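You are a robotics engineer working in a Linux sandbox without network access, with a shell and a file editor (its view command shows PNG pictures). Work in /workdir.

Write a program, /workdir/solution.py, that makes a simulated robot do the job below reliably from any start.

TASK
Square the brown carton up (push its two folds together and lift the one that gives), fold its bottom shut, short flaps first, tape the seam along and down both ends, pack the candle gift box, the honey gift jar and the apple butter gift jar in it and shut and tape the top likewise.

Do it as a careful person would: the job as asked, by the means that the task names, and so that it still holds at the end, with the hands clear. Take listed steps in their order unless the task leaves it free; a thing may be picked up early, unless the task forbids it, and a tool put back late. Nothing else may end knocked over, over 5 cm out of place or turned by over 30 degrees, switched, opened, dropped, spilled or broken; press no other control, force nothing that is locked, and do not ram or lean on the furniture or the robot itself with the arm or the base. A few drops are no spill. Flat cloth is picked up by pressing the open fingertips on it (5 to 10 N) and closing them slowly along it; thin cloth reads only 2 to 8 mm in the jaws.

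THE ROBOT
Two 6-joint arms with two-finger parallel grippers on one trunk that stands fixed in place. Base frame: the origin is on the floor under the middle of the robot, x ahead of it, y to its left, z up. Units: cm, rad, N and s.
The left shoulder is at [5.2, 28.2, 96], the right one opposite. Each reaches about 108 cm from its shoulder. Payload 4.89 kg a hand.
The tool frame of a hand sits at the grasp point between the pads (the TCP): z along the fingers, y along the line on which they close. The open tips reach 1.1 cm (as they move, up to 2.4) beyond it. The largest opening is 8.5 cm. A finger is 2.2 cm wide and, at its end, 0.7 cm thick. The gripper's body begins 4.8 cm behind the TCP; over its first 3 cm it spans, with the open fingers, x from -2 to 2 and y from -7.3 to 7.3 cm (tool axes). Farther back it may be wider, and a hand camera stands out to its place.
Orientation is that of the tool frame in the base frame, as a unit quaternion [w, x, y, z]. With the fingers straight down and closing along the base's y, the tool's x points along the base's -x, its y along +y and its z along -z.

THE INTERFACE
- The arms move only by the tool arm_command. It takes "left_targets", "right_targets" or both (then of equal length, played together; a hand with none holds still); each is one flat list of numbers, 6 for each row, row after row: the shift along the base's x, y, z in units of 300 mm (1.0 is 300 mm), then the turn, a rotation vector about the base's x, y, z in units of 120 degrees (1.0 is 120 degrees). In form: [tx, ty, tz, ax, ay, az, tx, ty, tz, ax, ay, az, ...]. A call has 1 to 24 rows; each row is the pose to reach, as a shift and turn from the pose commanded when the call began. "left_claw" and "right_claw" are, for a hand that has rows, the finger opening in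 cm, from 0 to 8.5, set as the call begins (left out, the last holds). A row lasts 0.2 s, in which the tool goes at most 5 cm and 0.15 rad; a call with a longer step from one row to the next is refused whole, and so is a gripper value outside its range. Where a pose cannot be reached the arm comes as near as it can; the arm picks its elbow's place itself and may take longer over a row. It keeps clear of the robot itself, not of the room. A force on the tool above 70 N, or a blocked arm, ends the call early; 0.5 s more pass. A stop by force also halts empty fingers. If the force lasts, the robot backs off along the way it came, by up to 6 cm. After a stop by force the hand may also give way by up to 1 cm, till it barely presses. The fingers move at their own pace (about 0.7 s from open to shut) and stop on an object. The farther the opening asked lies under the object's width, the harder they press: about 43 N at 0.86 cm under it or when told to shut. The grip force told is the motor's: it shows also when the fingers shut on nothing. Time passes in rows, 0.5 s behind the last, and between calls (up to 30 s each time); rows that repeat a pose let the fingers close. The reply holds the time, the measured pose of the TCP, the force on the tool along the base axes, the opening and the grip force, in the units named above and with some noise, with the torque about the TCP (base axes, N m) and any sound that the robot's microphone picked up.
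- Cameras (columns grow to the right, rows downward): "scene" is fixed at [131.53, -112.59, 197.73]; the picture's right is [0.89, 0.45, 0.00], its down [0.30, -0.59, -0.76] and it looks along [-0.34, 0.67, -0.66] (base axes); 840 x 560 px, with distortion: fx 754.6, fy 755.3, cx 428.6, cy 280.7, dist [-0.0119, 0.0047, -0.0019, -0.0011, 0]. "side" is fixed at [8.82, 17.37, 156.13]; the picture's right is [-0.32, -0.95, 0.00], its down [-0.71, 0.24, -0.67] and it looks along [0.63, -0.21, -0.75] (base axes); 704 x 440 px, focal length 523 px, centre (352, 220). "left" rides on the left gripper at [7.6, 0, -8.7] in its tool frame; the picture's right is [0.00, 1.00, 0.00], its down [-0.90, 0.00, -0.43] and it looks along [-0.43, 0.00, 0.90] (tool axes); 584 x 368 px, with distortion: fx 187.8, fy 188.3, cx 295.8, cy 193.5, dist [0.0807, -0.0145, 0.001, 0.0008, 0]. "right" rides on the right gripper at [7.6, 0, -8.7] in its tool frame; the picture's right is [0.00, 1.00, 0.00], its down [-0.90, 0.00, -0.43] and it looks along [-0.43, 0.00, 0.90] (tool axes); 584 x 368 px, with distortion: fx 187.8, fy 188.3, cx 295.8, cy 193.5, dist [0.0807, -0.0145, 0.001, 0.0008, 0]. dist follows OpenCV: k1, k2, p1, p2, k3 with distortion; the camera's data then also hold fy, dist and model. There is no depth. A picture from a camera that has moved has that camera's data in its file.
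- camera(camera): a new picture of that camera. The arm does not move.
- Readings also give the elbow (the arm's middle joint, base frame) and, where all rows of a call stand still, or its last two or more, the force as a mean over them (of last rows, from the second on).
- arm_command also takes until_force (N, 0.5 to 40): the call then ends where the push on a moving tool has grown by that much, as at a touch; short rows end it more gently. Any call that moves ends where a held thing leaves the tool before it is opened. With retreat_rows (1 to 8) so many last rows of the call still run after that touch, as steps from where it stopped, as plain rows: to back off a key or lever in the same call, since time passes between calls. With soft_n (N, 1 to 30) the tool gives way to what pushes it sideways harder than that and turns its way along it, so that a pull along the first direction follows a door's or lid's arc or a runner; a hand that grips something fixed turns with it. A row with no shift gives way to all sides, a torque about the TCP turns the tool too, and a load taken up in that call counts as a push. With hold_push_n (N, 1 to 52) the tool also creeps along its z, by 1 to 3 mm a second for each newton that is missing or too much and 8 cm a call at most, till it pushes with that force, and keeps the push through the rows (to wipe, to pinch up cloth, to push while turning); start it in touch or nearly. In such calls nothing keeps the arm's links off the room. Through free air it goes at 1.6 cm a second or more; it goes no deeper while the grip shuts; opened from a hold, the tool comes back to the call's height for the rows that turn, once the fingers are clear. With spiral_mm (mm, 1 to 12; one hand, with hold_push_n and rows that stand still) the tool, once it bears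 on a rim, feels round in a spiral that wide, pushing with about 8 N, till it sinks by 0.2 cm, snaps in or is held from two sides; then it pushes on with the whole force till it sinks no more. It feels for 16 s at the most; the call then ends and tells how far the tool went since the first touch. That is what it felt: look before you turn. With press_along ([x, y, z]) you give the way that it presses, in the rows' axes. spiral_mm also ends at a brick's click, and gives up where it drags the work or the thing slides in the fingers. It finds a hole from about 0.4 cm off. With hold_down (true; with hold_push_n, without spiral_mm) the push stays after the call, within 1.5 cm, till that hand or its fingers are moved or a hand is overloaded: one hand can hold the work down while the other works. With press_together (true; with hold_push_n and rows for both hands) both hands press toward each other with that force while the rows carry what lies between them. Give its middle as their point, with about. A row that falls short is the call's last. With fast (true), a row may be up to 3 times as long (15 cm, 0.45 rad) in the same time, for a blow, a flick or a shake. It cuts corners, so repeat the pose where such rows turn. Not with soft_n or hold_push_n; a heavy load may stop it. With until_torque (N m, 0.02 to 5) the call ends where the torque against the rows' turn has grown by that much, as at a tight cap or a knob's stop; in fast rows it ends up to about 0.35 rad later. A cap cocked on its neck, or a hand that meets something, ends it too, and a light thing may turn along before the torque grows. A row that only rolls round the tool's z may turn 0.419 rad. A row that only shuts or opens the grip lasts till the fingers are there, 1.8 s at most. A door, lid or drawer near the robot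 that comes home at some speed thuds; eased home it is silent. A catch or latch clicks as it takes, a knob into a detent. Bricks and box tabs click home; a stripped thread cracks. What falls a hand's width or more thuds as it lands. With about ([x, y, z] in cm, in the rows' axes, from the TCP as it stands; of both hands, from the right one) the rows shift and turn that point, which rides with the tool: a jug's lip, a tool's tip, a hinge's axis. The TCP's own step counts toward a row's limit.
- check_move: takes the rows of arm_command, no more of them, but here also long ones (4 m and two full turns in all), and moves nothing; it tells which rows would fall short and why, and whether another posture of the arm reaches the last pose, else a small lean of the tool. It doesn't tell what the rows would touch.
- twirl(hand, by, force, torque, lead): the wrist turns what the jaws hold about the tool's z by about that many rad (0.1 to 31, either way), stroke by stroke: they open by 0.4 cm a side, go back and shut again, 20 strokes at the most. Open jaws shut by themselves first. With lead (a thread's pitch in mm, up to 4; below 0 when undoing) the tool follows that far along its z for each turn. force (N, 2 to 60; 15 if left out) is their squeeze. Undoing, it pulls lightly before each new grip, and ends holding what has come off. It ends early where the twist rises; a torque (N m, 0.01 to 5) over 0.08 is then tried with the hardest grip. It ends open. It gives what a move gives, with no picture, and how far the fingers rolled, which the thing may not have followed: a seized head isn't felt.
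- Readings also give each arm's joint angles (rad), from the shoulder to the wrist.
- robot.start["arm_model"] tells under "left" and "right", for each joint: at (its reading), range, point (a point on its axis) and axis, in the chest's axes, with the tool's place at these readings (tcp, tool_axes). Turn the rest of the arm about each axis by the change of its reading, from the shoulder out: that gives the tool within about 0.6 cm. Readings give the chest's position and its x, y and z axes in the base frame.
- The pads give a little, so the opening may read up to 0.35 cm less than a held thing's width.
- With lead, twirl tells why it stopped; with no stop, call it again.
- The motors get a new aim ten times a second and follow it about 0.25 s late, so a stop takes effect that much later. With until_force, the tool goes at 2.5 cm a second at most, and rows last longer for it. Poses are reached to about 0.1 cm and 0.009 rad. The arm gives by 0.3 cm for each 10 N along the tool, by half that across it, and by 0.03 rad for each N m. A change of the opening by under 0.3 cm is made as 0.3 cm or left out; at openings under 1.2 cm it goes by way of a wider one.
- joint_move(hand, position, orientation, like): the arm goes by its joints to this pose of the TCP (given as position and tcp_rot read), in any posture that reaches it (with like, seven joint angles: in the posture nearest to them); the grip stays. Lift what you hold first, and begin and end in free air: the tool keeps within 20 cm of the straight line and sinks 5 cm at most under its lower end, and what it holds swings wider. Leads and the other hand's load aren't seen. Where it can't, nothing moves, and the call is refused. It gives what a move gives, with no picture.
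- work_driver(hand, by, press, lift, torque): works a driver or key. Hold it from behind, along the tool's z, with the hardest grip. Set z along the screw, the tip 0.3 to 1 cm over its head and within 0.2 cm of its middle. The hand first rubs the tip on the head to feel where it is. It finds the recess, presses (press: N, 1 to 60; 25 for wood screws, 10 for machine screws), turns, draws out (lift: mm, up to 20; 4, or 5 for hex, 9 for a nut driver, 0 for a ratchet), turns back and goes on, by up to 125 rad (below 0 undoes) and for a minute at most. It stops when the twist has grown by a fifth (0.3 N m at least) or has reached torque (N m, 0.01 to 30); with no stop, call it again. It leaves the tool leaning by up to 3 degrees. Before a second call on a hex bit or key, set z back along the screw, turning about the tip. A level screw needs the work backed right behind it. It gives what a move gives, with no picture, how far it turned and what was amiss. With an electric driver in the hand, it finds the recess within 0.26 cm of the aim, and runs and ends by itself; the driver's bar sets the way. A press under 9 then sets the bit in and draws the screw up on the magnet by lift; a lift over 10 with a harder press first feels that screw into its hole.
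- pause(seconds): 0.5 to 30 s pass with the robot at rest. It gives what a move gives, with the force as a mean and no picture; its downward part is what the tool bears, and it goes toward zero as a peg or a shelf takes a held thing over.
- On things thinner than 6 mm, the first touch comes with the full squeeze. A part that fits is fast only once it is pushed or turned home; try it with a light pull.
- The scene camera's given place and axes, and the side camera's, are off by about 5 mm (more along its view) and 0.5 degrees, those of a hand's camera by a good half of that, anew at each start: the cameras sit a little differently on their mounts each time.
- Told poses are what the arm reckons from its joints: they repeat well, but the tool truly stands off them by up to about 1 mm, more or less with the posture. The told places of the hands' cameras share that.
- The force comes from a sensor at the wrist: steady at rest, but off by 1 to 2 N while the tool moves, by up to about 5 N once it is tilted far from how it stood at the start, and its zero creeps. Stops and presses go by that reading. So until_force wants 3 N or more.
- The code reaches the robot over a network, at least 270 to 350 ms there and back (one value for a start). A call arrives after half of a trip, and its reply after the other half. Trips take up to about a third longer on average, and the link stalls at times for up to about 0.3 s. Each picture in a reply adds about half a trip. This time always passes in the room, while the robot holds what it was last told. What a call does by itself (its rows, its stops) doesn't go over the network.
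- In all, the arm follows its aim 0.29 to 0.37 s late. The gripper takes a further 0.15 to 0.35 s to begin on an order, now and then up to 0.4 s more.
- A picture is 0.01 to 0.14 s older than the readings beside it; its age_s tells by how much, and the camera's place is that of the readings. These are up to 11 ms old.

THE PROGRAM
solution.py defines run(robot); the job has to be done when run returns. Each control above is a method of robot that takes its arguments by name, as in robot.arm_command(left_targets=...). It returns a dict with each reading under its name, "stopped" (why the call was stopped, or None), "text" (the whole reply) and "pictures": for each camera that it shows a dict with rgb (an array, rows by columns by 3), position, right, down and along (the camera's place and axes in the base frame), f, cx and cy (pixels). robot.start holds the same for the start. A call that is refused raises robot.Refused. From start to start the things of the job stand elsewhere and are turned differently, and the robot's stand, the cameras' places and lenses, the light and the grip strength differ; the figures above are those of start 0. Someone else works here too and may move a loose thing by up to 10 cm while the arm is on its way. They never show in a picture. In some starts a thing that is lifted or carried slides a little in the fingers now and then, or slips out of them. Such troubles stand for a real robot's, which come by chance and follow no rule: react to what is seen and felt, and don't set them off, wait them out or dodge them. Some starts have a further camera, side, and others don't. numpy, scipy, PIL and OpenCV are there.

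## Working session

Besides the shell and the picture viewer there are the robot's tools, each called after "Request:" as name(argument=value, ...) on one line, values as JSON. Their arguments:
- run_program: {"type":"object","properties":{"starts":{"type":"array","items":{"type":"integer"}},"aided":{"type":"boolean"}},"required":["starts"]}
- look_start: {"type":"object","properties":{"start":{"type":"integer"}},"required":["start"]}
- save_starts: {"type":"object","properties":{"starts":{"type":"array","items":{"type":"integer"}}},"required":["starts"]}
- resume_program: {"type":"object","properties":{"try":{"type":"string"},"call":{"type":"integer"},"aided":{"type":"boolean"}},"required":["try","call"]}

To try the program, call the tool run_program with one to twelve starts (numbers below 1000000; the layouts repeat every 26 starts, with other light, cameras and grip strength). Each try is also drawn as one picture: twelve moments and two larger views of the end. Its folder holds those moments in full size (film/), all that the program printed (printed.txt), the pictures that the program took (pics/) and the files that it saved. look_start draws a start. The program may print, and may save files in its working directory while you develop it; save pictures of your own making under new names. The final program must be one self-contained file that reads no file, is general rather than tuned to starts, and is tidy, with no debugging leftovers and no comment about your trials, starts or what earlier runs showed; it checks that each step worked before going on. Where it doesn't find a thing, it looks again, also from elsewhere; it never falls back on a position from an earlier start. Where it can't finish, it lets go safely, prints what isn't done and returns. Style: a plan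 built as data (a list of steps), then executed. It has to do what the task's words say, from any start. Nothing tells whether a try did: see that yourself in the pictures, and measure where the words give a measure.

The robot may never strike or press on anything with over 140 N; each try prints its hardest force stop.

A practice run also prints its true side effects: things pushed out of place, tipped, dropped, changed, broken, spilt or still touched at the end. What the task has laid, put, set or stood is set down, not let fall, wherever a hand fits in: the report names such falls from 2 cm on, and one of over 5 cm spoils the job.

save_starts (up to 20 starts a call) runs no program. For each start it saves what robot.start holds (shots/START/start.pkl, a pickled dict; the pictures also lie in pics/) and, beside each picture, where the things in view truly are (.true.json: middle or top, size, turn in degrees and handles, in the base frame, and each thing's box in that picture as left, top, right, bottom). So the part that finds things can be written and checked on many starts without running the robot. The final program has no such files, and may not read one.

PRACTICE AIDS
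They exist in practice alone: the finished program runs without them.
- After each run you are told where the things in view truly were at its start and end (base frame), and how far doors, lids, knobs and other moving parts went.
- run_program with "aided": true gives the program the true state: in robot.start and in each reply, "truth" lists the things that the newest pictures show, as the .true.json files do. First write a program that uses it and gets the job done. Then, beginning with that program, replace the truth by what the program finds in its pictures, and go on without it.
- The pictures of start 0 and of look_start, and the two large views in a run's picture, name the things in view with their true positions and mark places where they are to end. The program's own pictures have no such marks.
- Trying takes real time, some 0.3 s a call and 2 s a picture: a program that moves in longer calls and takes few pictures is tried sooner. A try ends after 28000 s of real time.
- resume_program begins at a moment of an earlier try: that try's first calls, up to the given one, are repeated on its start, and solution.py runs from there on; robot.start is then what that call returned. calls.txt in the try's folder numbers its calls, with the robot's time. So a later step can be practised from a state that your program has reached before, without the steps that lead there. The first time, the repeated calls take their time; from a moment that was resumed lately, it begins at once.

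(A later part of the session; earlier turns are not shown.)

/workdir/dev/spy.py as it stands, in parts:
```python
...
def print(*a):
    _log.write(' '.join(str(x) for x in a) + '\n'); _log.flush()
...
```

Request:
run_program(starts=[156,157,158,159,161,162,163,164,165,166,167,172])

```text
start 156: the program ran to its end; ended at 1191 s after 455 calls; force stops 0; side effects: none; picture: runs/102_start156/film.png
truly, at the start (base frame, cm): brown carton middle [76.7, -4.6, 74.2], turned -45.0 degrees; candle gift box middle [64.0, 22.7, 75.6], turned 67.0 degrees; brown carton inside top [73.2, -8.1, 81.8], turned -45.0 degrees; honey gift jar middle [59.3, -0.3, 77.0], turned 151.0 degrees; apple butter gift jar middle [46.3, 17.0, 77.0], turned 174.0 degrees; brown carton front bottom flap middle [70.1, -11.2, 74.2], turned to 0.0 degrees (shut 90.0, open 0.0); brown carton left bottom flap middle [67.9, -8.5, 74.8], turned to 0.0 degrees (shut 90.0, open 0.0); brown carton back bottom flap middle [80.7, -21.8, 75.1], turned to 0.0 degrees (shut 90.0, open 0.0); brown carton right bottom flap middle [83.4, -24.0, 74.4], turned to -0.0 degrees (shut 90.0, open 0.0); brown carton left wall middle [74.2, -2.1, 74.8], turned to 2.0 degrees (shut 90.0, open 0.0); brown carton back wall middle [87.3, -15.2, 75.1], turned to 178.0 degrees (shut 90.0, open 0.0); brown carton right wall middle [89.8, -17.7, 74.4], turned to 2.0 degrees (shut 90.0, open 0.0); brown carton left top flap middle [80.6, 4.2, 74.8], turned to 0.0 degrees (shut 90.0, open 0.0); brown carton front top flap middle [83.4, 2.0, 74.2], turned to 0.0 degrees (shut 90.0, open 0.0); brown carton back top flap middle [94.0, -8.6, 75.1], turned to 0.0 degrees (shut 90.0, open 0.0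); brown carton right top flap middle [96.2, -11.3, 74.4], turned to -0.0 degrees (shut 90.0, open 0.0)
truly, at the end (base frame, cm): brown carton middle [71.7, -1.8, 79.7], turned -49.0 degrees; candle gift box middle [70.0, -11.5, 76.3], turned 42.0 degrees; brown carton inside top [66.0, -6.8, 74.8], turned -49.0 degrees; honey gift jar middle [68.1, -4.2, 77.4], turned -129.0 degrees; apple butter gift jar middle [62.8, -8.8, 77.4], turned 54.0 degrees; brown carton back top flap middle [63.3, -9.6, 85.3], turned to 90.3 degrees (shut 90.0, open 0.0); brown carton right top flap middle [70.9, -12.5, 84.9], turned to 90.8 degrees (shut 90.0, open 0.0); brown carton back wall middle [60.4, -12.2, 79.7], turned to 91.4 degrees (shut 90.0, open 0.0); brown carton right wall middle [73.5, -15.4, 79.7], turned to 88.6 degrees (shut 90.0, open 0.0)
truly, parts that move: brown carton front bottom flap turns from 90 (shut) to 0 (open) degrees: 0 at the start, 0 to 90.4 on the way, 90 at the end; brown carton left bottom flap turns from 90 (shut) to 0 (open) degrees: 0 at the start, 0 to 148.6 on the way, 89.7 at the end; brown carton back bottom flap turns from 90 (shut) to 0 (open) degrees: 0 at the start, 0 to 90.4 on the way, 90 at the end; brown carton right bottom flap turns from 90 (shut) to 0 (open) degrees: -0 at the start, -0.1 to 153 on the way, 89.7 at the end; brown carton left wall turns from 90 (shut) to 0 (open) degrees: 2 at the start, 2 to 133.8 on the way, 88.6 at the end; brown carton back wall turns from 90 (shut) to 0 (open) degrees: 178 at the start, 46.2 to 178 on the way, 91.4 at the end; brown carton right wall turns from 90 (shut) to 0 (open) degrees: 2 at the start, 2 to 133.8 on the way, 88.6 at the end; brown carton left top flap turns from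 90 (shut) to 0 (open) degrees: 0 at the start, 0 to 151.5 on the way, 92 at the end
The carton is packed and taped.

start 157: the program ran to its end; ended at 1245 s after 478 calls; force stops 0; side effects: none; picture: runs/102_start157/film.png
truly, at the start (base frame, cm): brown carton middle [83.2, -16.5, 74.2], turned -55.0 degrees; candle gift box middle [78.0, 6.9, 75.6], turned 0.0 degrees; brown carton inside top [79.1, -19.4, 81.8], turned -55.0 degrees; honey gift jar middle [52.8, -12.4, 77.0], turned 55.0 degrees; apple butter gift jar middle [55.9, 9.8, 77.0], turned -60.0 degrees; brown carton back bottom flap middle [84.2, -34.2, 75.1], turned to 0.0 degrees (shut 90.0, open 0.0); brown carton right bottom flap middle [86.5, -36.8, 74.4], turned to -0.0 degrees (shut 90.0, open 0.0); brown carton front bottom flap middle [75.5, -21.9, 74.2], turned to 0.0 degrees (shut 90.0, open 0.0); brown carton left bottom flap middle [73.8, -18.8, 74.8], turned to 0.0 degrees (shut 90.0, open 0.0)
truly, at the end (base frame, cm): brown carton middle [70.3, -4.8, 79.7], turned -46.0 degrees; candle gift box middle [69.4, -14.0, 76.3], turned 46.0 degrees; brown carton inside top [64.8, -10.1, 74.8], turned -46.0 degrees; honey gift jar middle [67.1, -7.1, 77.4], turned 142.0 degrees; apple butter gift jar middle [61.7, -12.6, 77.4], turned -175.0 degrees; brown carton back top flap middle [62.2, -13.0, 85.3], turned to 90.3 degrees (shut 90.0, open 0.0); brown carton right top flap middle [70.0, -15.6, 84.9], turned to 90.8 degrees (shut 90.0, open 0.0); brown carton back wall middle [59.5, -15.7, 79.7], turned to 91.2 degrees (shut 90.0, open 0.0); brown carton right wall middle [72.7, -18.3, 79.7], turned to 88.8 degrees (shut 90.0, open 0.0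); brown carton front top flap middle [67.5, -7.4, 85.3], turned to 90.3 degrees (shut 90.0, open 0.0); brown carton left top flap middle [59.8, -4.9, 84.9], turned to 90.4 degrees (shut 90.0, open 0.0)
truly, parts that move: brown carton back bottom flap turns from 90 (shut) to 0 (open) degrees: 0 at the start, 0 to 90.4 on the way, 90 at the end; brown carton right bottom flap turns from 90 (shut) to 0 (open) degrees: -0 at the start, -0.1 to 145.6 on the way, 89.7 at the end; brown carton front bottom flap turns from 90 (shut) to 0 (open) degrees: 0 at the start, 0 to 90.5 on the way, 90 at the end; brown carton left bottom flap turns from 90 (shut) to 0 (open) degrees: 0 at the start, 0 to 155.4 on the way, 91.6 at the end; brown carton right wall turns from 90 (shut) to 0 (open) degrees: 2 at the start, 2 to 132.7 on the way, 88.8 at the end; brown carton back wall turns from 90 (shut) to 0 (open) degrees: 178 at the start, 47.3 to 178 on the way, 91.2 at the end; brown carton right top flap turns from 90 (shut) to 0 (open) degrees: -0 at the start, -0 to 149.5 on the way, 90.8 at the end; brown carton back top flap turns from 90 (shut) to 0 (open) degrees: 0 at the start, -79.2 to 90.4 on the way, 90.3 at the end
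clear the way: the candle gift box is no longer under the hand
The carton is packed and taped.

start 158: the program ran to its end; ended at 1258 s after 476 calls; force stops 0; side effects: none; picture: runs/102_start158/film.png
truly, at the start (base frame, cm): brown carton middle [79.5, -13.8, 74.2], turned -35.0 degrees; candle gift box middle [69.3, 11.3, 75.6], turned 137.0 degrees; brown carton inside top [76.6, -17.8, 81.8], turned -35.0 degrees; honey gift jar middle [56.4, -12.6, 77.0], turned 9.0 degrees; apple butter gift jar middle [65.1, 0.4, 77.0], turned -51.0 degrees; brown carton left bottom flap middle [71.4, -19.1, 74.8], turned to 0.0 degrees (shut 90.0, open 0.0); brown carton front bottom flap middle [74.0, -21.4, 74.2], turned to 0.0 degrees (shut 90.0, open 0.0); brown carton left top flap middle [81.8, -4.4, 74.8], turned to 0.0 degrees (shut 90.0, open 0.0); brown carton left wall middle [76.6, -11.7, 74.8], turned to 2.0 degrees (shut 90.0, open 0.0); brown carton back bottom flap middle [86.3, -30.1, 75.1], turned to 0.0 degrees (shut 90.0, open 0.0); brown carton front top flap middle [84.9, -6.1, 74.2], turned to 0.0 degrees (shut 90.0, open 0.0); brown carton right bottom flap middle [89.3, -31.8, 74.4], turned to -0.0 degrees (shut 90.0, open 0.0); brown carton back wall middle [91.7, -22.4, 75.1], turned to 178.0 degrees (shut 90.0, open 0.0)
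truly, at the end (base frame, cm): brown carton middle [70.6, -4.7, 79.7], turned -48.0 degrees; candle gift box middle [68.8, -14.2, 76.3], turned -137.0 degrees; brown carton inside top [64.9, -9.8, 74.8], turned -48.0 degrees; honey gift jar middle [67.0, -7.1, 77.4], turned 91.0 degrees; apple butter gift jar middle [62.2, -11.5, 77.4], turned -168.0 degrees; brown carton back top flap middle [62.1, -12.5, 85.3], turned to 90.3 degrees (shut 90.0, open 0.0); brown carton right top flap middle [69.9, -15.3, 84.9], turned to 90.2 degrees (shut 90.0, open 0.0); brown carton back wall middle [59.3, -15.1, 79.7], turned to 90.4 degrees (shut 90.0, open 0.0); brown carton right wall middle [72.4, -18.1, 79.7], turned to 89.6 degrees (shut 90.0, open 0.0); brown carton front top flap middle [67.8, -7.2, 85.3], turned to 90.3 degrees (shut 90.0, open 0.0); brown carton left top flap middle [60.0, -4.4, 84.8], turned to 91.2 degrees (shut 90.0, open 0.0)
truly, parts that move: brown carton left bottom flap turns from 90 (shut) to 0 (open) degrees: 0 at the start, 0 to 149.4 on the way, 89.7 at the end; brown carton front bottom flap turns from 90 (shut) to 0 (open) degrees: 0 at the start, 0 to 90.4 on the way, 90 at the end; brown carton left top flap turns from 90 (shut) to 0 (open) degrees: 0 at the start, 0 to 150.2 on the way, 91.2 at the end; brown carton left wall turns from 90 (shut) to 0 (open) degrees: 2 at the start, 2 to 133.6 on the way, 89.6 at the end; brown carton back bottom flap turns from 90 (shut) to 0 (open) degrees: 0 at the start, 0 to 90.4 on the way, 90 at the end; brown carton front top flap turns from 90 (shut) to 0 (open) degrees: 0 at the start, -80.7 to 90.3 on the way, 90.3 at the end; brown carton right bottom flap turns from 90 (shut) to 0 (open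) degrees: -0 at the start, -0.1 to 150.3 on the way, 89.7 at the end; brown carton back wall turns from 90 (shut) to 0 (open) degrees: 178 at the start, 46.4 to 178 on the way, 90.4 at the end
The carton is packed and taped.

start 159: the program ran to its end; ended at 1370 s after 514 calls; force stops 0; side effects: none; picture: runs/102_start159/film.png
truly, at the start (base frame, cm): candle gift box middle [68.0, 12.2, 75.6], turned -175.0 degrees; brown carton inside top [81.7, -7.7, 81.8], turned -108.0 degrees; honey gift jar middle [62.3, -10.5, 77.0], turned 165.0 degrees; apple butter gift jar middle [47.4, 0.1, 77.0], turned -125.0 degrees; brown carton right bottom flap middle [72.0, -23.9, 74.4], turned to -0.0 degrees (shut 90.0, open 0.0); brown carton back bottom flap middle [72.7, -20.5, 75.1], turned to 0.0 degrees (shut 90.0, open 0.0); brown carton right wall middle [80.5, -26.8, 74.4], turned to 2.0 degrees (shut 90.0, open 0.0); brown carton back wall middle [81.6, -23.4, 75.1], turned to 178.0 degrees (shut 90.0, open 0.0)
truly, at the end (base frame, cm): brown carton middle [71.2, -4.2, 79.7], turned -49.0 degrees; brown carton back top flap middle [62.8, -12.1, 85.3], turned to 90.3 degrees (shut 90.0, open 0.0); brown carton right top flap middle [70.4, -15.0, 84.8], turned to 92.2 degrees (shut 90.0, open 0.0); brown carton back wall middle [59.9, -14.6, 79.7], turned to 91.6 degrees (shut 90.0, open 0.0); brown carton right wall middle [72.9, -17.8, 79.7], turned to 88.4 degrees (shut 90.0, open 0.0); brown carton front top flap middle [68.4, -6.7, 85.3], turned to 90.3 degrees (shut 90.0, open 0.0)
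truly, parts that move: brown carton right bottom flap turns from 90 (shut) to 0 (open) degrees: -0 at the start, -0 to 148.1 on the way, 89.7 at the end; brown carton back bottom flap turns from 90 (shut) to 0 (open) degrees: 0 at the start, 0 to 90.4 on the way, 90 at the end; brown carton right wall turns from 90 (shut) to 0 (open) degrees: 2 at the start, 2 to 133.1 on the way, 88.4 at the end; brown carton back wall turns from 90 (shut) to 0 (open) degrees: 178 at the start, 46.9 to 178 on the way, 91.6 at the end; brown carton right top flap turns from 90 (shut) to 0 (open) degrees: -0 at the start, -0 to 152.1 on the way, 92.2 at the end; brown carton back top flap turns from 90 (shut) to 0 (open) degrees: 0 at the start, -78.6 to 90.4 on the way, 90.3 at the end; brown carton left bottom flap turns from 90 (shut) to 0 (open) degrees: 0 at the start, 0 to 153 on the way, 90 at the end; brown carton front bottom flap turns from 90 (shut) to 0 (open) degrees: 0 at the start, 0 to 90.4 on the way, 90 at the end
pack the honey gift jar: the honey gift jar is no longer under the hand
tape the top: the tape gun has slipped from the right hand
The carton is packed and taped.

start 161: the program ran to its end; ended at 1180 s after 453 calls; force stops 0; side effects: none; picture: runs/102_start161/film.png
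truly, at the start (base frame, cm): brown carton middle [74.1, -10.1, 74.2], turned -44.0 degrees; candle gift box middle [66.8, 16.4, 75.6], turned -161.0 degrees; brown carton inside top [70.6, -13.6, 81.8], turned -44.0 degrees; honey gift jar middle [70.0, 31.6, 77.0], turned 102.0 degrees; apple butter gift jar middle [50.4, 12.0, 77.0], turned -52.0 degrees; brown carton left bottom flap middle [65.3, -14.1, 74.8], turned to 0.0 degrees (shut 90.0, open 0.0); brown carton front bottom flap middle [67.5, -16.8, 74.2], turned to 0.0 degrees (shut 90.0, open 0.0); brown carton left wall middle [71.6, -7.6, 74.8], turned to 2.0 degrees (shut 90.0, open 0.0); brown carton back bottom flap middle [78.2, -27.3, 75.1], turned to 0.0 degrees (shut 90.0, open 0.0); brown carton left top flap middle [77.8, -1.2, 74.8], turned to 0.0 degrees (shut 90.0, open 0.0); brown carton front top flap middle [80.6, -3.4, 74.2], turned to 0.0 degrees (shut 90.0, open 0.0); brown carton right bottom flap middle [81.0, -29.5, 74.4], turned to -0.0 degrees (shut 90.0, open 0.0); brown carton back wall middle [84.8, -20.6, 75.1], turned to 178.0 degrees (shut 90.0, open 0.0); brown carton right wall middle [87.3, -23.0, 74.4], turned to 2.0 degrees (shut 90.0, open 0.0); leaflet middle [105.5, 25.5, 87.3], turned -40.0 degrees
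truly, at the end (base frame, cm): brown carton middle [72.8, -1.0, 79.7], turned -48.0 degrees; candle gift box middle [70.7, -10.4, 76.3], turned -137.0 degrees; brown carton inside top [67.1, -6.2, 74.8], turned -48.0 degrees; honey gift jar middle [68.8, -3.6, 77.4], turned 144.0 degrees; apple butter gift jar middle [64.1, -7.8, 77.4], turned -168.0 degrees; brown carton back top flap middle [64.2, -8.8, 85.3], turned to 90.3 degrees (shut 90.0, open 0.0); brown carton right top flap middle [72.0, -11.7, 84.9], turned to 90.5 degrees (shut 90.0, open 0.0); brown carton back wall middle [61.4, -11.4, 79.7], turned to 90.3 degrees (shut 90.0, open 0.0); brown carton right wall middle [74.6, -14.5, 79.7], turned to 89.7 degrees (shut 90.0, open 0.0)
truly, parts that move: brown carton left bottom flap turns from 90 (shut) to 0 (open) degrees: 0 at the start, 0 to 146 on the way, 89.7 at the end; brown carton front bottom flap turns from 90 (shut) to 0 (open) degrees: 0 at the start, 0 to 90.5 on the way, 90 at the end; brown carton left wall turns from 90 (shut) to 0 (open) degrees: 2 at the start, 2 to 133.7 on the way, 89.7 at the end; brown carton back bottom flap turns from 90 (shut) to 0 (open) degrees: 0 at the start, 0 to 90.5 on the way, 90 at the end; brown carton left top flap turns from 90 (shut) to 0 (open) degrees: 0 at the start, 0 to 150.2 on the way, 91.2 at the end; brown carton front top flap turns from 90 (shut) to 0 (open) degrees: 0 at the start, -79 to 90.4 on the way, 90.3 at the end; brown carton right bottom flap turns from 90 (shut) to 0 (open) degrees: -0 at the start, -0 to 155.4 on the way, 89.7 at the end; brown carton back wall turns from 90 (shut) to 0 (open) degrees: 178 at the start, 46.3 to 178 on the way, 90.3 at the end
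The carton is packed and taped.

start 162: the program ran to its end; ended at 1273 s after 498 calls; force stops 0; side effects: none; picture: runs/102_start162/film.png
truly, at the start (base frame, cm): brown carton middle [79.3, -7.2, 74.2], turned 62.0 degrees; candle gift box middle [59.8, 24.4, 75.6], turned 75.0 degrees; brown carton inside top [83.7, -9.6, 81.8], turned 62.0 degrees; honey gift jar middle [61.4, 6.6, 77.0], turned 134.0 degrees; apple butter gift jar middle [52.7, 15.2, 77.0], turned -134.0 degrees; brown carton left wall middle [77.6, -10.3, 74.8], turned to 2.0 degrees (shut 90.0, open 0.0); brown carton left top flap middle [69.7, -6.0, 74.8], turned to 0.0 degrees (shut 90.0, open 0.0); brown carton left bottom flap middle [85.6, -14.6, 74.8], turned to 0.0 degrees (shut 90.0, open 0.0); brown carton front top flap middle [71.1, -2.7, 74.2], turned to 0.0 degrees (shut 90.0, open 0.0); brown carton back top flap middle [78.2, 10.5, 75.1], turned to 0.0 degrees (shut 90.0, open 0.0); brown carton front bottom flap middle [87.6, -11.7, 74.2], turned to 0.0 degrees (shut 90.0, open 0.0); brown carton right top flap middle [80.2, 13.4, 74.4], turned to -0.0 degrees (shut 90.0, open 0.0)
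truly, at the end (base frame, cm): brown carton middle [73.0, 0.3, 79.7], turned -47.0 degrees; candle gift box middle [71.6, -9.3, 76.3], turned 44.0 degrees; brown carton inside top [67.4, -5.0, 74.8], turned -47.0 degrees; honey gift jar middle [69.6, -2.3, 77.4], turned -162.0 degrees; apple butter gift jar middle [64.8, -7.0, 77.4], turned 109.0 degrees; brown carton back top flap middle [64.6, -7.7, 85.3], turned to 90.3 degrees (shut 90.0, open 0.0); brown carton right top flap middle [72.4, -10.4, 84.8], turned to 92.1 degrees (shut 90.0, open 0.0); brown carton back wall middle [61.8, -10.3, 79.7], turned to 90.4 degrees (shut 90.0, open 0.0)
truly, parts that move: brown carton left wall turns from 90 (shut) to 0 (open) degrees: 2 at the start, 2 to 133.8 on the way, 89.6 at the end; brown carton left top flap turns from 90 (shut) to 0 (open) degrees: 0 at the start, 0 to 145.4 on the way, 90.3 at the end; brown carton left bottom flap turns from 90 (shut) to 0 (open) degrees: 0 at the start, 0 to 151.6 on the way, 89.7 at the end; brown carton front top flap turns from 90 (shut) to 0 (open) degrees: 0 at the start, -79.4 to 90.4 on the way, 90.3 at the end; brown carton back top flap turns from 90 (shut) to 0 (open) degrees: 0 at the start, -79 to 90.4 on the way, 90.3 at the end; brown carton front bottom flap turns from 90 (shut) to 0 (open) degrees: 0 at the start, 0 to 90.4 on the way, 90 at the end; brown carton right top flap turns from 90 (shut) to 0 (open) degrees: -0 at the start, -0.1 to 151.7 on the way, 92.1 at the end; brown carton back wall turns from 90 (shut) to 0 (open) degrees: 178 at the start, 46.2 to 178 on the way, 90.4 at the end
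The carton is packed and taped.

start 163: the program ran to its end; ended at 1217 s after 472 calls; force stops 0; side effects: none; picture: runs/102_start163/film.png
truly, at the start (base frame, cm): brown carton middle [81.8, -18.4, 74.2], turned -38.0 degrees; candle gift box middle [78.0, 9.3, 75.6], turned 51.0 degrees; brown carton inside top [78.8, -22.4, 81.8], turned -38.0 degrees; honey gift jar middle [54.8, 8.7, 77.0], turned 113.0 degrees; apple butter gift jar middle [65.8, 1.8, 77.0], turned -21.0 degrees; brown carton left bottom flap middle [73.5, -23.4, 74.8], turned to 0.0 degrees (shut 90.0, open 0.0); brown carton front bottom flap middle [76.1, -25.9, 74.2], turned to 0.0 degrees (shut 90.0, open 0.0); brown carton left wall middle [79.0, -16.3, 74.8], turned to 2.0 degrees (shut 90.0, open 0.0); brown carton back bottom flap middle [87.9, -35.0, 75.1], turned to 0.0 degrees (shut 90.0, open 0.0)
truly, at the end (base frame, cm): brown carton middle [73.2, -0.4, 79.7], turned -48.0 degrees; candle gift box middle [71.4, -10.2, 76.3], turned 42.0 degrees; brown carton inside top [67.4, -5.5, 74.8], turned -48.0 degrees; honey gift jar middle [69.5, -3.1, 77.4], turned 172.0 degrees; apple butter gift jar middle [64.7, -7.4, 77.4], turned -118.0 degrees; brown carton back top flap middle [64.8, -8.3, 85.3], turned to 90.3 degrees (shut 90.0, open 0.0); brown carton right top flap middle [72.4, -11.2, 84.9], turned to 90.3 degrees (shut 90.0, open 0.0); brown carton back wall middle [61.9, -10.8, 79.7], turned to 91.4 degrees (shut 90.0, open 0.0); brown carton right wall middle [75.0, -14.0, 79.7], turned to 88.6 degrees (shut 90.0, open 0.0)
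truly, parts that move: brown carton left bottom flap turns from 90 (shut) to 0 (open) degrees: 0 at the start, 0 to 149.8 on the way, 89.7 at the end; brown carton front bottom flap turns from 90 (shut) to 0 (open) degrees: 0 at the start, 0 to 90.4 on the way, 90 at the end; brown carton left wall turns from 90 (shut) to 0 (open) degrees: 2 at the start, 2 to 134.3 on the way, 88.6 at the end; brown carton back bottom flap turns from 90 (shut) to 0 (open) degrees: 0 at the start, 0 to 90.4 on the way, 90 at the end; brown carton back wall turns from 90 (shut) to 0 (open) degrees: 178 at the start, 45.7 to 178 on the way, 91.4 at the end; brown carton back top flap turns from 90 (shut) to 0 (open) degrees: 0 at the start, -80.8 to 90.3 on the way, 90.3 at the end; brown carton front top flap turns from 90 (shut) to 0 (open) degrees: 0 at the start, -79.1 to 90.4 on the way, 90.3 at the end; brown carton left top flap turns from 90 (shut) to 0 (open) degrees: 0 at the start, 0 to 149.4 on the way, 90.7 at the end
The carton is packed and taped.

start 164: the program ran to its end; ended at 1199 s after 455 calls; force stops 0; side effects: none; picture: runs/102_start164/film.png
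truly, at the start (base frame, cm): brown carton middle [76.7, -11.7, 74.2], turned -45.0 degrees; candle gift box middle [55.6, 14.8, 75.6], turned 95.0 degrees; brown carton inside top [73.2, -15.2, 81.8], turned -45.0 degrees; honey gift jar middle [52.5, -12.9, 77.0], turned -116.0 degrees; apple butter gift jar middle [49.5, 2.4, 77.0], turned 84.0 degrees; brown carton left bottom flap middle [67.9, -15.5, 74.8], turned to 0.0 degrees (shut 90.0, open 0.0); brown carton front bottom flap middle [70.1, -18.3, 74.2], turned to 0.0 degrees (shut 90.0, open 0.0); brown carton back bottom flap middle [80.7, -28.9, 75.1], turned to 0.0 degrees (shut 90.0, open 0.0)
truly, at the end (base frame, cm): brown carton middle [70.4, -4.4, 79.7], turned -45.0 degrees; candle gift box middle [69.1, -13.9, 76.3], turned -132.0 degrees; brown carton inside top [65.0, -9.8, 74.8], turned -45.0 degrees; honey gift jar middle [66.8, -7.1, 77.4], turned -51.0 degrees; apple butter gift jar middle [62.2, -11.9, 77.4], turned -31.0 degrees; brown carton back top flap middle [62.5, -12.8, 85.3], turned to 90.3 degrees (shut 90.0, open 0.0); brown carton right top flap middle [70.2, -15.2, 84.9], turned to 90.5 degrees (shut 90.0, open 0.0); brown carton back wall middle [59.8, -15.5, 79.7], turned to 91.6 degrees (shut 90.0, open 0.0); brown carton right wall middle [73.0, -17.8, 79.7], turned to 88.4 degrees (shut 90.0, open 0.0); brown carton front top flap middle [67.7, -7.0, 85.3], turned to 90.3 degrees (shut 90.0, open 0.0); brown carton left top flap middle [60.0, -4.6, 84.8], turned to 91.2 degrees (shut 90.0, open 0.0)
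truly, parts that move: brown carton left bottom flap turns from 90 (shut) to 0 (open) degrees: 0 at the start, 0 to 146.7 on the way, 89.7 at the end; brown carton front bottom flap turns from 90 (shut) to 0 (open) degrees: 0 at the start, 0 to 90.3 on the way, 90 at the end; brown carton back bottom flap turns from 90 (shut) to 0 (open) degrees: 0 at the start, 0 to 90.4 on the way, 90 at the end; brown carton right bottom flap turns from 90 (shut) to 0 (open) degrees: -0 at the start, -0.1 to 149.6 on the way, 89.7 at the end; brown carton right wall turns from 90 (shut) to 0 (open) degrees: 2 at the start, 2 to 133.4 on the way, 88.4 at the end; brown carton back wall turns from 90 (shut) to 0 (open) degrees: 178 at the start, 46.6 to 178 on the way, 91.6 at the end; brown carton right top flap turns from 90 (shut) to 0 (open) degrees: -0 at the start, -0 to 147.1 on the way, 90.5 at the end; brown carton left top flap turns from 90 (shut) to 0 (open) degrees: 0 at the start, 0 to 150.3 on the way, 91.2 at the end
The carton is packed and taped.

start 165: the program ran to its end; ended at 671 s after 261 calls; force stops 0; side effects: none; picture: runs/102_start165/film.png
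truly, at the start (base frame, cm): brown carton middle [70.9, -8.2, 74.2], turned -29.0 degrees; candle gift box middle [86.1, 10.3, 75.6], turned -159.0 degrees; brown carton inside top [68.5, -12.6, 81.8], turned -29.0 degrees; honey gift jar middle [64.2, 12.8, 77.0], turned -163.0 degrees; apple butter gift jar middle [54.4, 17.3, 77.0], turned -157.0 degrees; brown carton left bottom flap middle [63.5, -14.4, 74.8], turned to 0.0 degrees (shut 90.0, open 0.0); brown carton front bottom flap middle [66.4, -16.5, 74.2], turned to 0.0 degrees (shut 90.0, open 0.0); brown carton back bottom flap middle [79.5, -23.6, 75.1], turned to 0.0 degrees (shut 90.0, open 0.0); brown carton right bottom flap middle [82.8, -25.0, 74.4], turned to -0.0 degrees (shut 90.0, open 0.0); brown carton left wall middle [67.8, -6.5, 74.8], turned to 2.0 degrees (shut 90.0, open 0.0); brown carton back wall middle [84.0, -15.4, 75.1], turned to 178.0 degrees (shut 90.0, open 0.0); brown carton right wall middle [87.1, -17.1, 74.4], turned to 2.0 degrees (shut 90.0, open 0.0); brown carton left top flap middle [72.1, 1.4, 74.8], turned to 0.0 degrees (shut 90.0, open 0.0); brown carton front top flap middle [75.4, 0.0, 74.2], turned to 0.0 degrees (shut 90.0, open 0.0)
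truly, at the end (base frame, cm): brown carton middle [70.9, -22.6, 87.1], turned -46.0 degrees; candle gift box middle [73.7, 26.0, 75.6], turned 0.0 degrees; brown carton inside top [76.3, -17.2, 92.1], turned -46.0 degrees; honey gift jar middle [83.9, 14.1, 77.0], turned -123.0 degrees; apple butter gift jar middle [53.7, 24.1, 77.0], turned -136.0 degrees; brown carton left bottom flap middle [71.3, -12.1, 92.1], turned to 93.0 degrees (shut 90.0, open 0.0); brown carton back bottom flap middle [79.4, -14.8, 92.7], turned to 90.3 degrees (shut 90.0, open 0.0); brown carton back wall middle [82.1, -12.1, 87.1], turned to 91.7 degrees (shut 90.0, open 0.0); brown carton left wall middle [68.7, -9.3, 87.1], turned to 88.3 degrees (shut 90.0, open 0.0); brown carton front bottom flap middle [73.6, -19.9, 92.7], turned to 90.2 degrees (shut 90.0, open 0.0); red tape gun middle [76.2, 1.1, 78.9], turned -166.0 degrees; brown carton right bottom flap middle [81.7, -22.6, 92.3], turned to 90.1 degrees (shut 90.0, open 0.0); brown carton left top flap middle [68.7, -9.3, 78.2], turned to 0.2 degrees (shut 90.0, open 0.0); brown carton back top flap middle [82.1, -12.2, 77.8], turned to 0.6 degrees (shut 90.0, open 0.0); brown carton right wall middle [84.3, -25.3, 87.1], turned to 88.3 degrees (shut 90.0, open 0.0); brown carton front top flap middle [70.9, -22.5, 77.8], turned to 0.4 degrees (shut 90.0, open 0.0)
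truly, parts that move: brown carton left bottom flap turns from 90 (shut) to 0 (open) degrees: 0 at the start, 0 to 154.1 on the way, 93 at the end; brown carton front bottom flap turns from 90 (shut) to 0 (open) degrees: 0 at the start, 0 to 90.3 on the way, 90.2 at the end; brown carton back bottom flap turns from 90 (shut) to 0 (open) degrees: 0 at the start, 0 to 90.3 on the way, 90.3 at the end; brown carton right bottom flap turns from 90 (shut) to 0 (open) degrees: -0 at the start, -0.1 to 147.8 on the way, 90.1 at the end; brown carton left wall turns from 90 (shut) to 0 (open) degrees: 2 at the start, 2 to 133.7 on the way, 88.3 at the end; brown carton back wall turns from 90 (shut) to 0 (open) degrees: 178 at the start, 46.3 to 178 on the way, 91.7 at the end; brown carton right wall turns from 90 (shut) to 0 (open) degrees: 2 at the start, 2 to 133.7 on the way, 88.3 at the end; brown carton left top flap turns from 90 (shut) to 0 (open) degrees: 0 at the start, 0 to 0.4 on the way, 0.2 at the end
tape the bottom: the tape gun has slipped from the right hand
tape the bottom: the tape gun is out of reach
tape the bottom: the tape gun is out of reach
tape the bottom: the tape gun is out of reach
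tape the bottom: the tape gun is out of reach
Not done: tape the bottom; lay the carton on its side; stand it on its bottom; spread the long top flaps; pack the candle gift box; pack the honey gift jar; pack the apple butter gift jar; fold the short top flaps; fold the long top flaps; tape the top; leave the tape gun in order; take the hands away

start 166: the program ran to its end; ended at 1195 s after 465 calls; force stops 0; side effects: none; picture: runs/102_start166/film.png
truly, at the start (base frame, cm): brown carton middle [79.6, -11.6, 74.2], turned -73.0 degrees; candle gift box middle [67.3, 4.6, 75.6], turned -43.0 degrees; brown carton inside top [74.8, -13.1, 81.8], turned -73.0 degrees; honey gift jar middle [75.3, 9.3, 77.0], turned -157.0 degrees; apple butter gift jar middle [52.2, 2.6, 77.0], turned -158.0 degrees; brown carton right bottom flap middle [76.5, -31.9, 74.4], turned to -0.0 degrees (shut 90.0, open 0.0); brown carton back bottom flap middle [75.1, -28.7, 75.1], turned to 0.0 degrees (shut 90.0, open 0.0); brown carton right wall middle [85.1, -29.3, 74.4], turned to 2.0 degrees (shut 90.0, open 0.0); brown carton back wall middle [84.1, -25.9, 75.1], turned to 178.0 degrees (shut 90.0, open 0.0); brown carton front bottom flap middle [70.6, -14.4, 74.2], turned to 0.0 degrees (shut 90.0, open 0.0); brown carton right top flap middle [93.7, -26.5, 74.4], turned to -0.0 degrees (shut 90.0, open 0.0); brown carton back top flap middle [93.0, -23.1, 75.1], turned to 0.0 degrees (shut 90.0, open 0.0); brown carton left bottom flap middle [69.9, -10.9, 74.8], turned to 0.0 degrees (shut 90.0, open 0.0); brown carton left wall middle [78.5, -8.2, 74.8], turned to 2.0 degrees (shut 90.0, open 0.0)
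truly, at the end (base frame, cm): brown carton middle [71.3, -2.8, 79.7], turned -50.0 degrees; candle gift box middle [69.5, -12.7, 76.3], turned -140.0 degrees; brown carton inside top [65.4, -7.6, 74.8], turned -50.0 degrees; honey gift jar middle [67.8, -5.0, 77.4], turned -140.0 degrees; apple butter gift jar middle [63.2, -9.0, 77.4], turned 80.0 degrees; brown carton back top flap middle [62.8, -10.6, 85.3], turned to 90.3 degrees (shut 90.0, open 0.0); brown carton right top flap middle [70.2, -13.7, 84.9], turned to 90.5 degrees (shut 90.0, open 0.0); brown carton back wall middle [59.9, -13.0, 79.7], turned to 92.5 degrees (shut 90.0, open 0.0); brown carton right wall middle [72.7, -16.5, 79.7], turned to 87.5 degrees (shut 90.0, open 0.0)
truly, parts that move: brown carton right bottom flap turns from 90 (shut) to 0 (open) degrees: -0 at the start, -0.1 to 148.3 on the way, 89.7 at the end; brown carton back bottom flap turns from 90 (shut) to 0 (open) degrees: 0 at the start, -0.9 to 90.3 on the way, 90 at the end; brown carton right wall turns from 90 (shut) to 0 (open) degrees: 2 at the start, 2 to 133.5 on the way, 87.5 at the end; brown carton back wall turns from 90 (shut) to 0 (open) degrees: 178 at the start, 46.5 to 178 on the way, 92.5 at the end; brown carton front bottom flap turns from 90 (shut) to 0 (open) degrees: 0 at the start, -0.7 to 90.4 on the way, 90 at the end; brown carton right top flap turns from 90 (shut) to 0 (open) degrees: -0 at the start, -0 to 146 on the way, 90.5 at the end; brown carton back top flap turns from 90 (shut) to 0 (open) degrees: 0 at the start, -80.5 to 90.3 on the way, 90.3 at the end; brown carton left bottom flap turns from 90 (shut) to 0 (open) degrees: 0 at the start, 0 to 153.2 on the way, 89.9 at the end
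The carton is packed and taped.

start 167: the program ran to its end; ended at 1222 s after 459 calls; force stops 0; side effects: none; picture: runs/102_start167/film.png
truly, at the start (base frame, cm): brown carton middle [76.7, -12.5, 74.2], turned -37.0 degrees; candle gift box middle [59.9, 10.0, 75.6], turned -35.0 degrees; brown carton inside top [73.7, -16.4, 81.8], turned -37.0 degrees; honey gift jar middle [64.0, 26.8, 77.0], turned 2.0 degrees; apple butter gift jar middle [49.7, -5.1, 77.0], turned 83.0 degrees; brown carton front bottom flap middle [71.1, -19.9, 74.2], turned to 0.0 degrees (shut 90.0, open 0.0); brown carton back bottom flap middle [83.0, -29.0, 75.1], turned to 0.0 degrees (shut 90.0, open 0.0); brown carton left bottom flap middle [68.5, -17.5, 74.8], turned to 0.0 degrees (shut 90.0, open 0.0); brown carton right bottom flap middle [86.0, -30.8, 74.4], turned to -0.0 degrees (shut 90.0, open 0.0); brown carton back wall middle [88.7, -21.5, 75.1], turned to 178.0 degrees (shut 90.0, open 0.0); brown carton left wall middle [73.9, -10.3, 74.8], turned to 2.0 degrees (shut 90.0, open 0.0); brown carton right wall middle [91.5, -23.7, 74.4], turned to 2.0 degrees (shut 90.0, open 0.0)
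truly, at the end (base frame, cm): brown carton middle [70.9, -3.7, 79.7], turned -45.0 degrees; honey gift jar middle [67.7, -6.0, 77.4], turned 47.0 degrees; brown carton back top flap middle [63.0, -12.1, 85.3], turned to 90.2 degrees (shut 90.0, open 0.0); brown carton right top flap middle [70.7, -14.5, 84.9], turned to 90.7 degrees (shut 90.0, open 0.0); brown carton back wall middle [60.3, -14.8, 79.7], turned to 91.7 degrees (shut 90.0, open 0.0); brown carton right wall middle [73.4, -17.2, 79.7], turned to 88.3 degrees (shut 90.0, open 0.0); brown carton front top flap middle [68.2, -6.4, 85.3], turned to 90.4 degrees (shut 90.0, open 0.0); brown carton left top flap middle [60.5, -3.9, 84.8], turned to 91.9 degrees (shut 90.0, open 0.0)
truly, parts that move: brown carton front bottom flap turns from 90 (shut) to 0 (open) degrees: 0 at the start, -1.5 to 90.4 on the way, 90 at the end; brown carton back bottom flap turns from 90 (shut) to 0 (open) degrees: 0 at the start, -1.5 to 90.4 on the way, 90 at the end; brown carton left bottom flap turns from 90 (shut) to 0 (open) degrees: 0 at the start, 0 to 153.7 on the way, 90.3 at the end; brown carton right bottom flap turns from 90 (shut) to 0 (open) degrees: -0 at the start, -0.1 to 148.7 on the way, 89.7 at the end; brown carton back wall turns from 90 (shut) to 0 (open) degrees: 178 at the start, 46 to 178 on the way, 91.7 at the end; brown carton left wall turns from 90 (shut) to 0 (open) degrees: 2 at the start, 2 to 134 on the way, 88.3 at the end; brown carton right wall turns from 90 (shut) to 0 (open) degrees: 2 at the start, 2 to 134 on the way, 88.3 at the end; brown carton back top flap turns from 90 (shut) to 0 (open) degrees: 0 at the start, -79.1 to 90.3 on the way, 90.2 at the end
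tape the bottom: the tape gun has slipped from the right hand
The carton is packed and taped.

start 172: the program ran to its end; ended at 1266 s after 485 calls; force stops 0; side effects: none; picture: runs/102_start172/film.png
truly, at the start (base frame, cm): brown carton middle [73.4, -11.1, 74.2], turned 16.0 degrees; candle gift box middle [65.1, 15.1, 75.6], turned 74.0 degrees; brown carton inside top [74.8, -15.8, 81.8], turned 16.0 degrees; honey gift jar middle [51.4, -3.1, 77.0], turned -9.0 degrees; apple butter gift jar middle [44.4, 3.8, 77.0], turned 86.0 degrees; brown carton left top flap middle [67.5, -3.4, 74.8], turned to 0.0 degrees (shut 90.0, open 0.0); brown carton front top flap middle [70.7, -2.1, 74.2], turned to 0.0 degrees (shut 90.0, open 0.0); brown carton left bottom flap middle [72.6, -20.7, 74.8], turned to 0.0 degrees (shut 90.0, open 0.0); brown carton left wall middle [70.0, -12.1, 74.8], turned to 2.0 degrees (shut 90.0, open 0.0); brown carton front bottom flap middle [76.0, -20.1, 74.2], turned to 0.0 degrees (shut 90.0, open 0.0); brown carton back top flap middle [85.1, 2.2, 75.1], turned to 0.0 degrees (shut 90.0, open 0.0)
truly, at the end (base frame, cm): brown carton middle [71.7, -2.2, 79.7], turned -47.0 degrees; candle gift box middle [70.5, -11.5, 76.3], turned 45.0 degrees; honey gift jar middle [68.7, -4.3, 77.4], turned 54.0 degrees; apple butter gift jar middle [63.2, -9.4, 77.4], turned -8.0 degrees; brown carton back top flap middle [63.4, -10.2, 85.3], turned to 90.3 degrees (shut 90.0, open 0.0); brown carton right top flap middle [71.1, -12.9, 84.8], turned to 91.2 degrees (shut 90.0, open 0.0); brown carton back wall middle [60.6, -12.8, 79.7], turned to 90.7 degrees (shut 90.0, open 0.0); brown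 carton right wall middle [73.7, -15.7, 79.7], turned to 89.3 degrees (shut 90.0, open 0.0)
truly, parts that move: brown carton left top flap turns from 90 (shut) to 0 (open) degrees: 0 at the start, 0 to 147.1 on the way, 90.3 at the end; brown carton front top flap turns from 90 (shut) to 0 (open) degrees: 0 at the start, -79.9 to 90.4 on the way, 90.3 at the end; brown carton left bottom flap turns from 90 (shut) to 0 (open) degrees: 0 at the start, 0 to 146 on the way, 89.7 at the end; brown carton left wall turns from 90 (shut) to 0 (open) degrees: 2 at the start, 2 to 133.4 on the way, 89.3 at the end; brown carton front bottom flap turns from 90 (shut) to 0 (open) degrees: 0 at the start, 0 to 90.4 on the way, 90 at the end; brown carton back top flap turns from 90 (shut) to 0 (open) degrees: 0 at the start, -78.4 to 90.4 on the way, 90.3 at the end; brown carton back bottom flap turns from 90 (shut) to 0 (open) degrees: 0 at the start, 0 to 90.5 on the way, 90 at the end; brown carton right bottom flap turns from 90 (shut) to 0 (open) degrees: -0 at the start, -0.1 to 154.7 on the way, 89.7 at the end
tape the bottom: the tape gun has slipped from the right hand
The carton is packed and taped.
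```

```bash
cd /workdir; ls runs/102_start165/pics | grep png | sort -n | awk -F_ '$1>190' | tr '\n' ' '; echo; ls runs/102_start165/film | tr '\n' ' '; awk '$1>=205 && $1<=250' runs/102_start165/calls.txt | awk '{printf "%s:%s:%s ",$1,$2,substr($4,1,3)}'
```

```text
192_right.png 195_left.png 201_right.png 218_right.png 222_right.png 270_left.png 272_left.png 275_right.png 277_right.png 278_scene.png 279_side.png 281_right.png 283_right.png 287_right.png 289_right.png 293_right.png 296_right.png 300_right.png 302_right.png 
00_0s.png 01_14s.png 02_57s.png 03_85s.png 04_111s.png 05_144s.png 06_197s.png 07_256s.png 08_331s.png 09_429s.png 10_564s.png 11_671s.png 205:553.2:arm 206:556.0:arm 207:558.2:arm 208:564.2:arm 209:565.9:arm 210:567.5:arm 211:568.9:arm 212:570.2:arm 213:571.7:arm 214:573.2:arm 215:574.6:arm 216:576.2:arm 217:578.0:arm 218:579.9:arm 219:581.4:arm 220:583.0:arm 221:584.8:arm 222:586.6:arm 223:588.7:arm 224:591.0:arm 225:592.5:arm 226:598.4:arm 227:602.3:arm 228:602.7:cam 229:606.1:arm 230:606.4:cam 231:612.6:arm 232:615.2:arm 233:615.7:cam 234:618.9:arm 235:619.3:cam 236:619.9:cam 237:620.5:cam 238:626.1:arm 239:626.6:cam 240:629.5:arm 241:629.8:cam 242:632.9:arm 243:635.1:arm 244:638.0:arm 245:638.4:cam 246:641.2:arm 247:641.7:cam 248:644.7:arm 249:646.9:arm 250:649.7:arm 
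```

View /workdir/runs/102_start165/film.png

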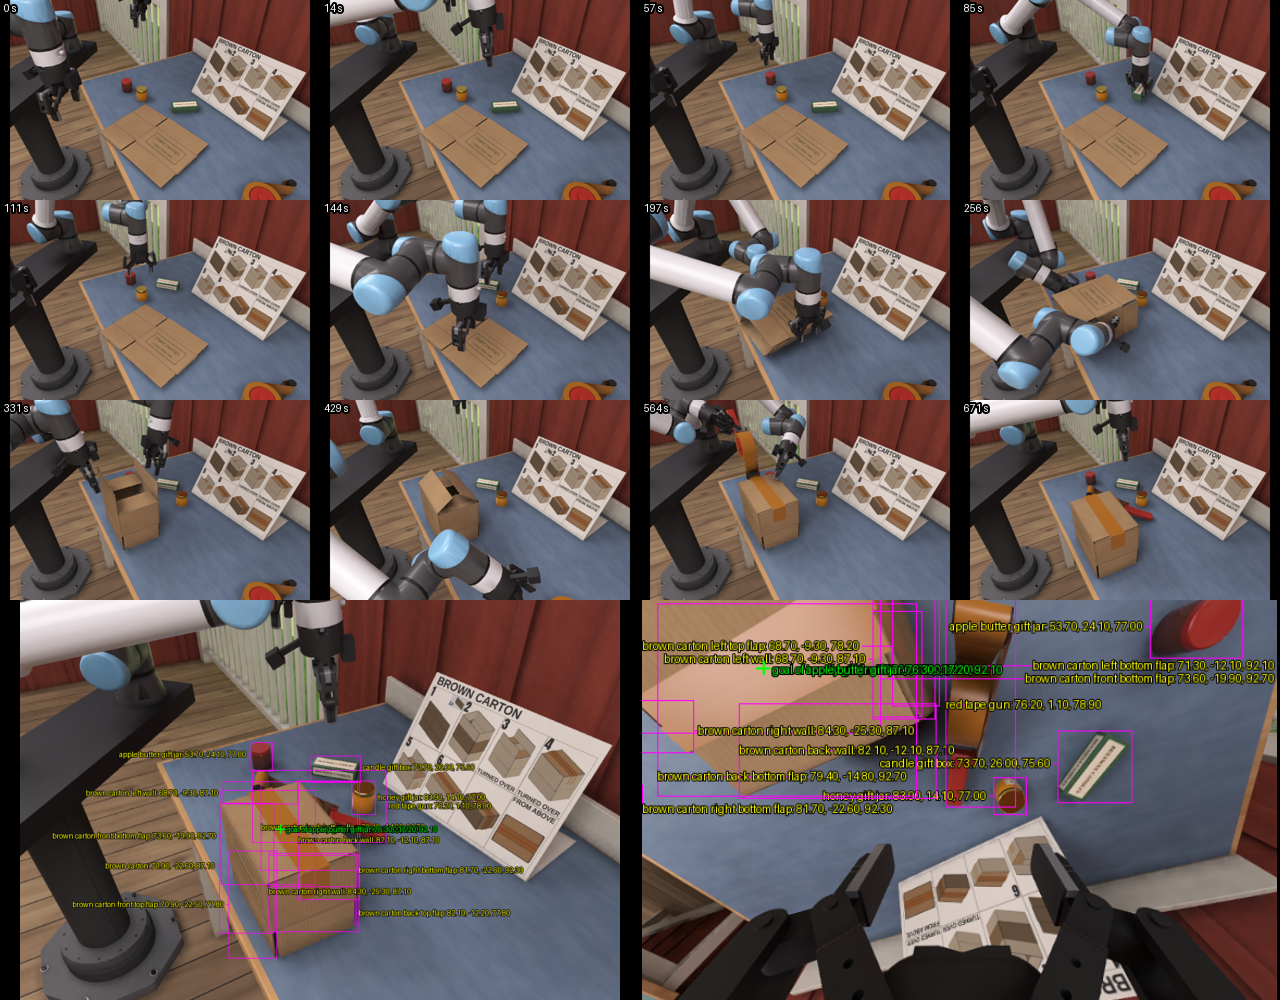

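```bash
cd /workdir; cmp solution.py tmp/solution_100.py && echo same; wc solution.py; ls | head -50; cat tmp/ends2.py; ls -d */102_* 2>/dev/null
```

```text
same
  2298  13762 115157 solution.py
dev
pics
runs
shots
solution.py
src
src_053
src_071
src_076
src_078
src_083
src_092
src_100
start0
tmp
# ends2.py prefix: sheets of the bottom tape (bot.png), the top tape (top.png) and the packed gifts (in.png)
import sys,glob,json,os,cv2,numpy as np
def num(f): return int(os.path.basename(f).split('_')[0])
def pos(f): return np.array(json.load(open(f[:-4]+'.json'))['position'])
def tile(d,f,box=(20,280,170,420)):
    im=cv2.imread(f)[box[0]:box[1],box[2]:box[3]].copy()
    cv2.putText(im,os.path.basename(d)[9:]+':'+str(num(f)),(2,14),0,.45,(0,255,255),1); return im
def sheet(name,rows,n):
    while len(rows)%n: rows.append(rows[0]*0)
    cv2.imwrite('/workdir/tmp/'+name,np.vstack([np.hstack(rows[i:i+n]) for i in range(0,len(rows),n)]))
bot,top,ins=[],[],[]
for d in [d for a in sys.argv[1:] for d in sorted(glob.glob('/workdir/runs/%s*'%a))]:
    fs=sorted(glob.glob(d+'/pics/*.png'),key=num)
    pairs=[(a,b) for a,b in zip(fs,fs[1:]) if 'left' in a[-9:] and 'right' in b[-10:] and num(b)-num(a)<=2 and abs(pos(a)[2]-pos(b)[2])<1.5 and 35<np.linalg.norm(pos(a)-pos(b))<75 and pos(a)[2]<118]
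    gaps=[i for i in range(1,len(pairs)) if num(pairs[i][0])-num(pairs[i-1][0])>70 and 105.5<pos(pairs[i-1][0])[2]<110 and i>3]
    bot.append(np.hstack([tile(d,f) for f in pairs[gaps[0]]])); top.append(np.hstack([tile(d,f) for f in pairs[-1]]))
    last=[p for p in pairs if 102.6<pos(p[0])[2]<106][-1]
    ins.append(tile(d,fs[fs.index(last[0])-1],(40,300,140,460)))
sheet('bot.png',bot,3); sheet('top.png',top,3); sheet('in.png',ins,4)
runs/102_start156
runs/102_start157
runs/102_start158
runs/102_start159
runs/102_start161
runs/102_start162
runs/102_start163
runs/102_start164
runs/102_start165
runs/102_start166
runs/102_start167
runs/102_start172
```

```bash
cd /workdir; python3 tmp/ends2.py 102_start15 102_start161 102_start162 102_start163 102_start164 102_start166 102_start167 102_start172; python3 -c "
import cv2
for n in ['bot','top','in']: print(cv2.imread('/workdir/tmp/'+n+'.png').shape)"; ls runs/102_start165; cat runs/102_start165/printed.txt
```

```text
(1040, 1500, 3)
(1040, 1500, 3)
(780, 1280, 3)
calls.txt
film
film.png
pics
printed.txt
solution.py
tape the bottom: the tape gun has slipped from the right hand
tape the bottom: the tape gun is out of reach
tape the bottom: the tape gun is out of reach
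tape the bottom: the tape gun is out of reach
tape the bottom: the tape gun is out of reach
Not done: tape the bottom; lay the carton on its side; stand it on its bottom; spread the long top flaps; pack the candle gift box; pack the honey gift jar; pack the apple butter gift jar; fold the short top flaps; fold the long top flaps; tape the top; leave the tape gun in order; take the hands away
```

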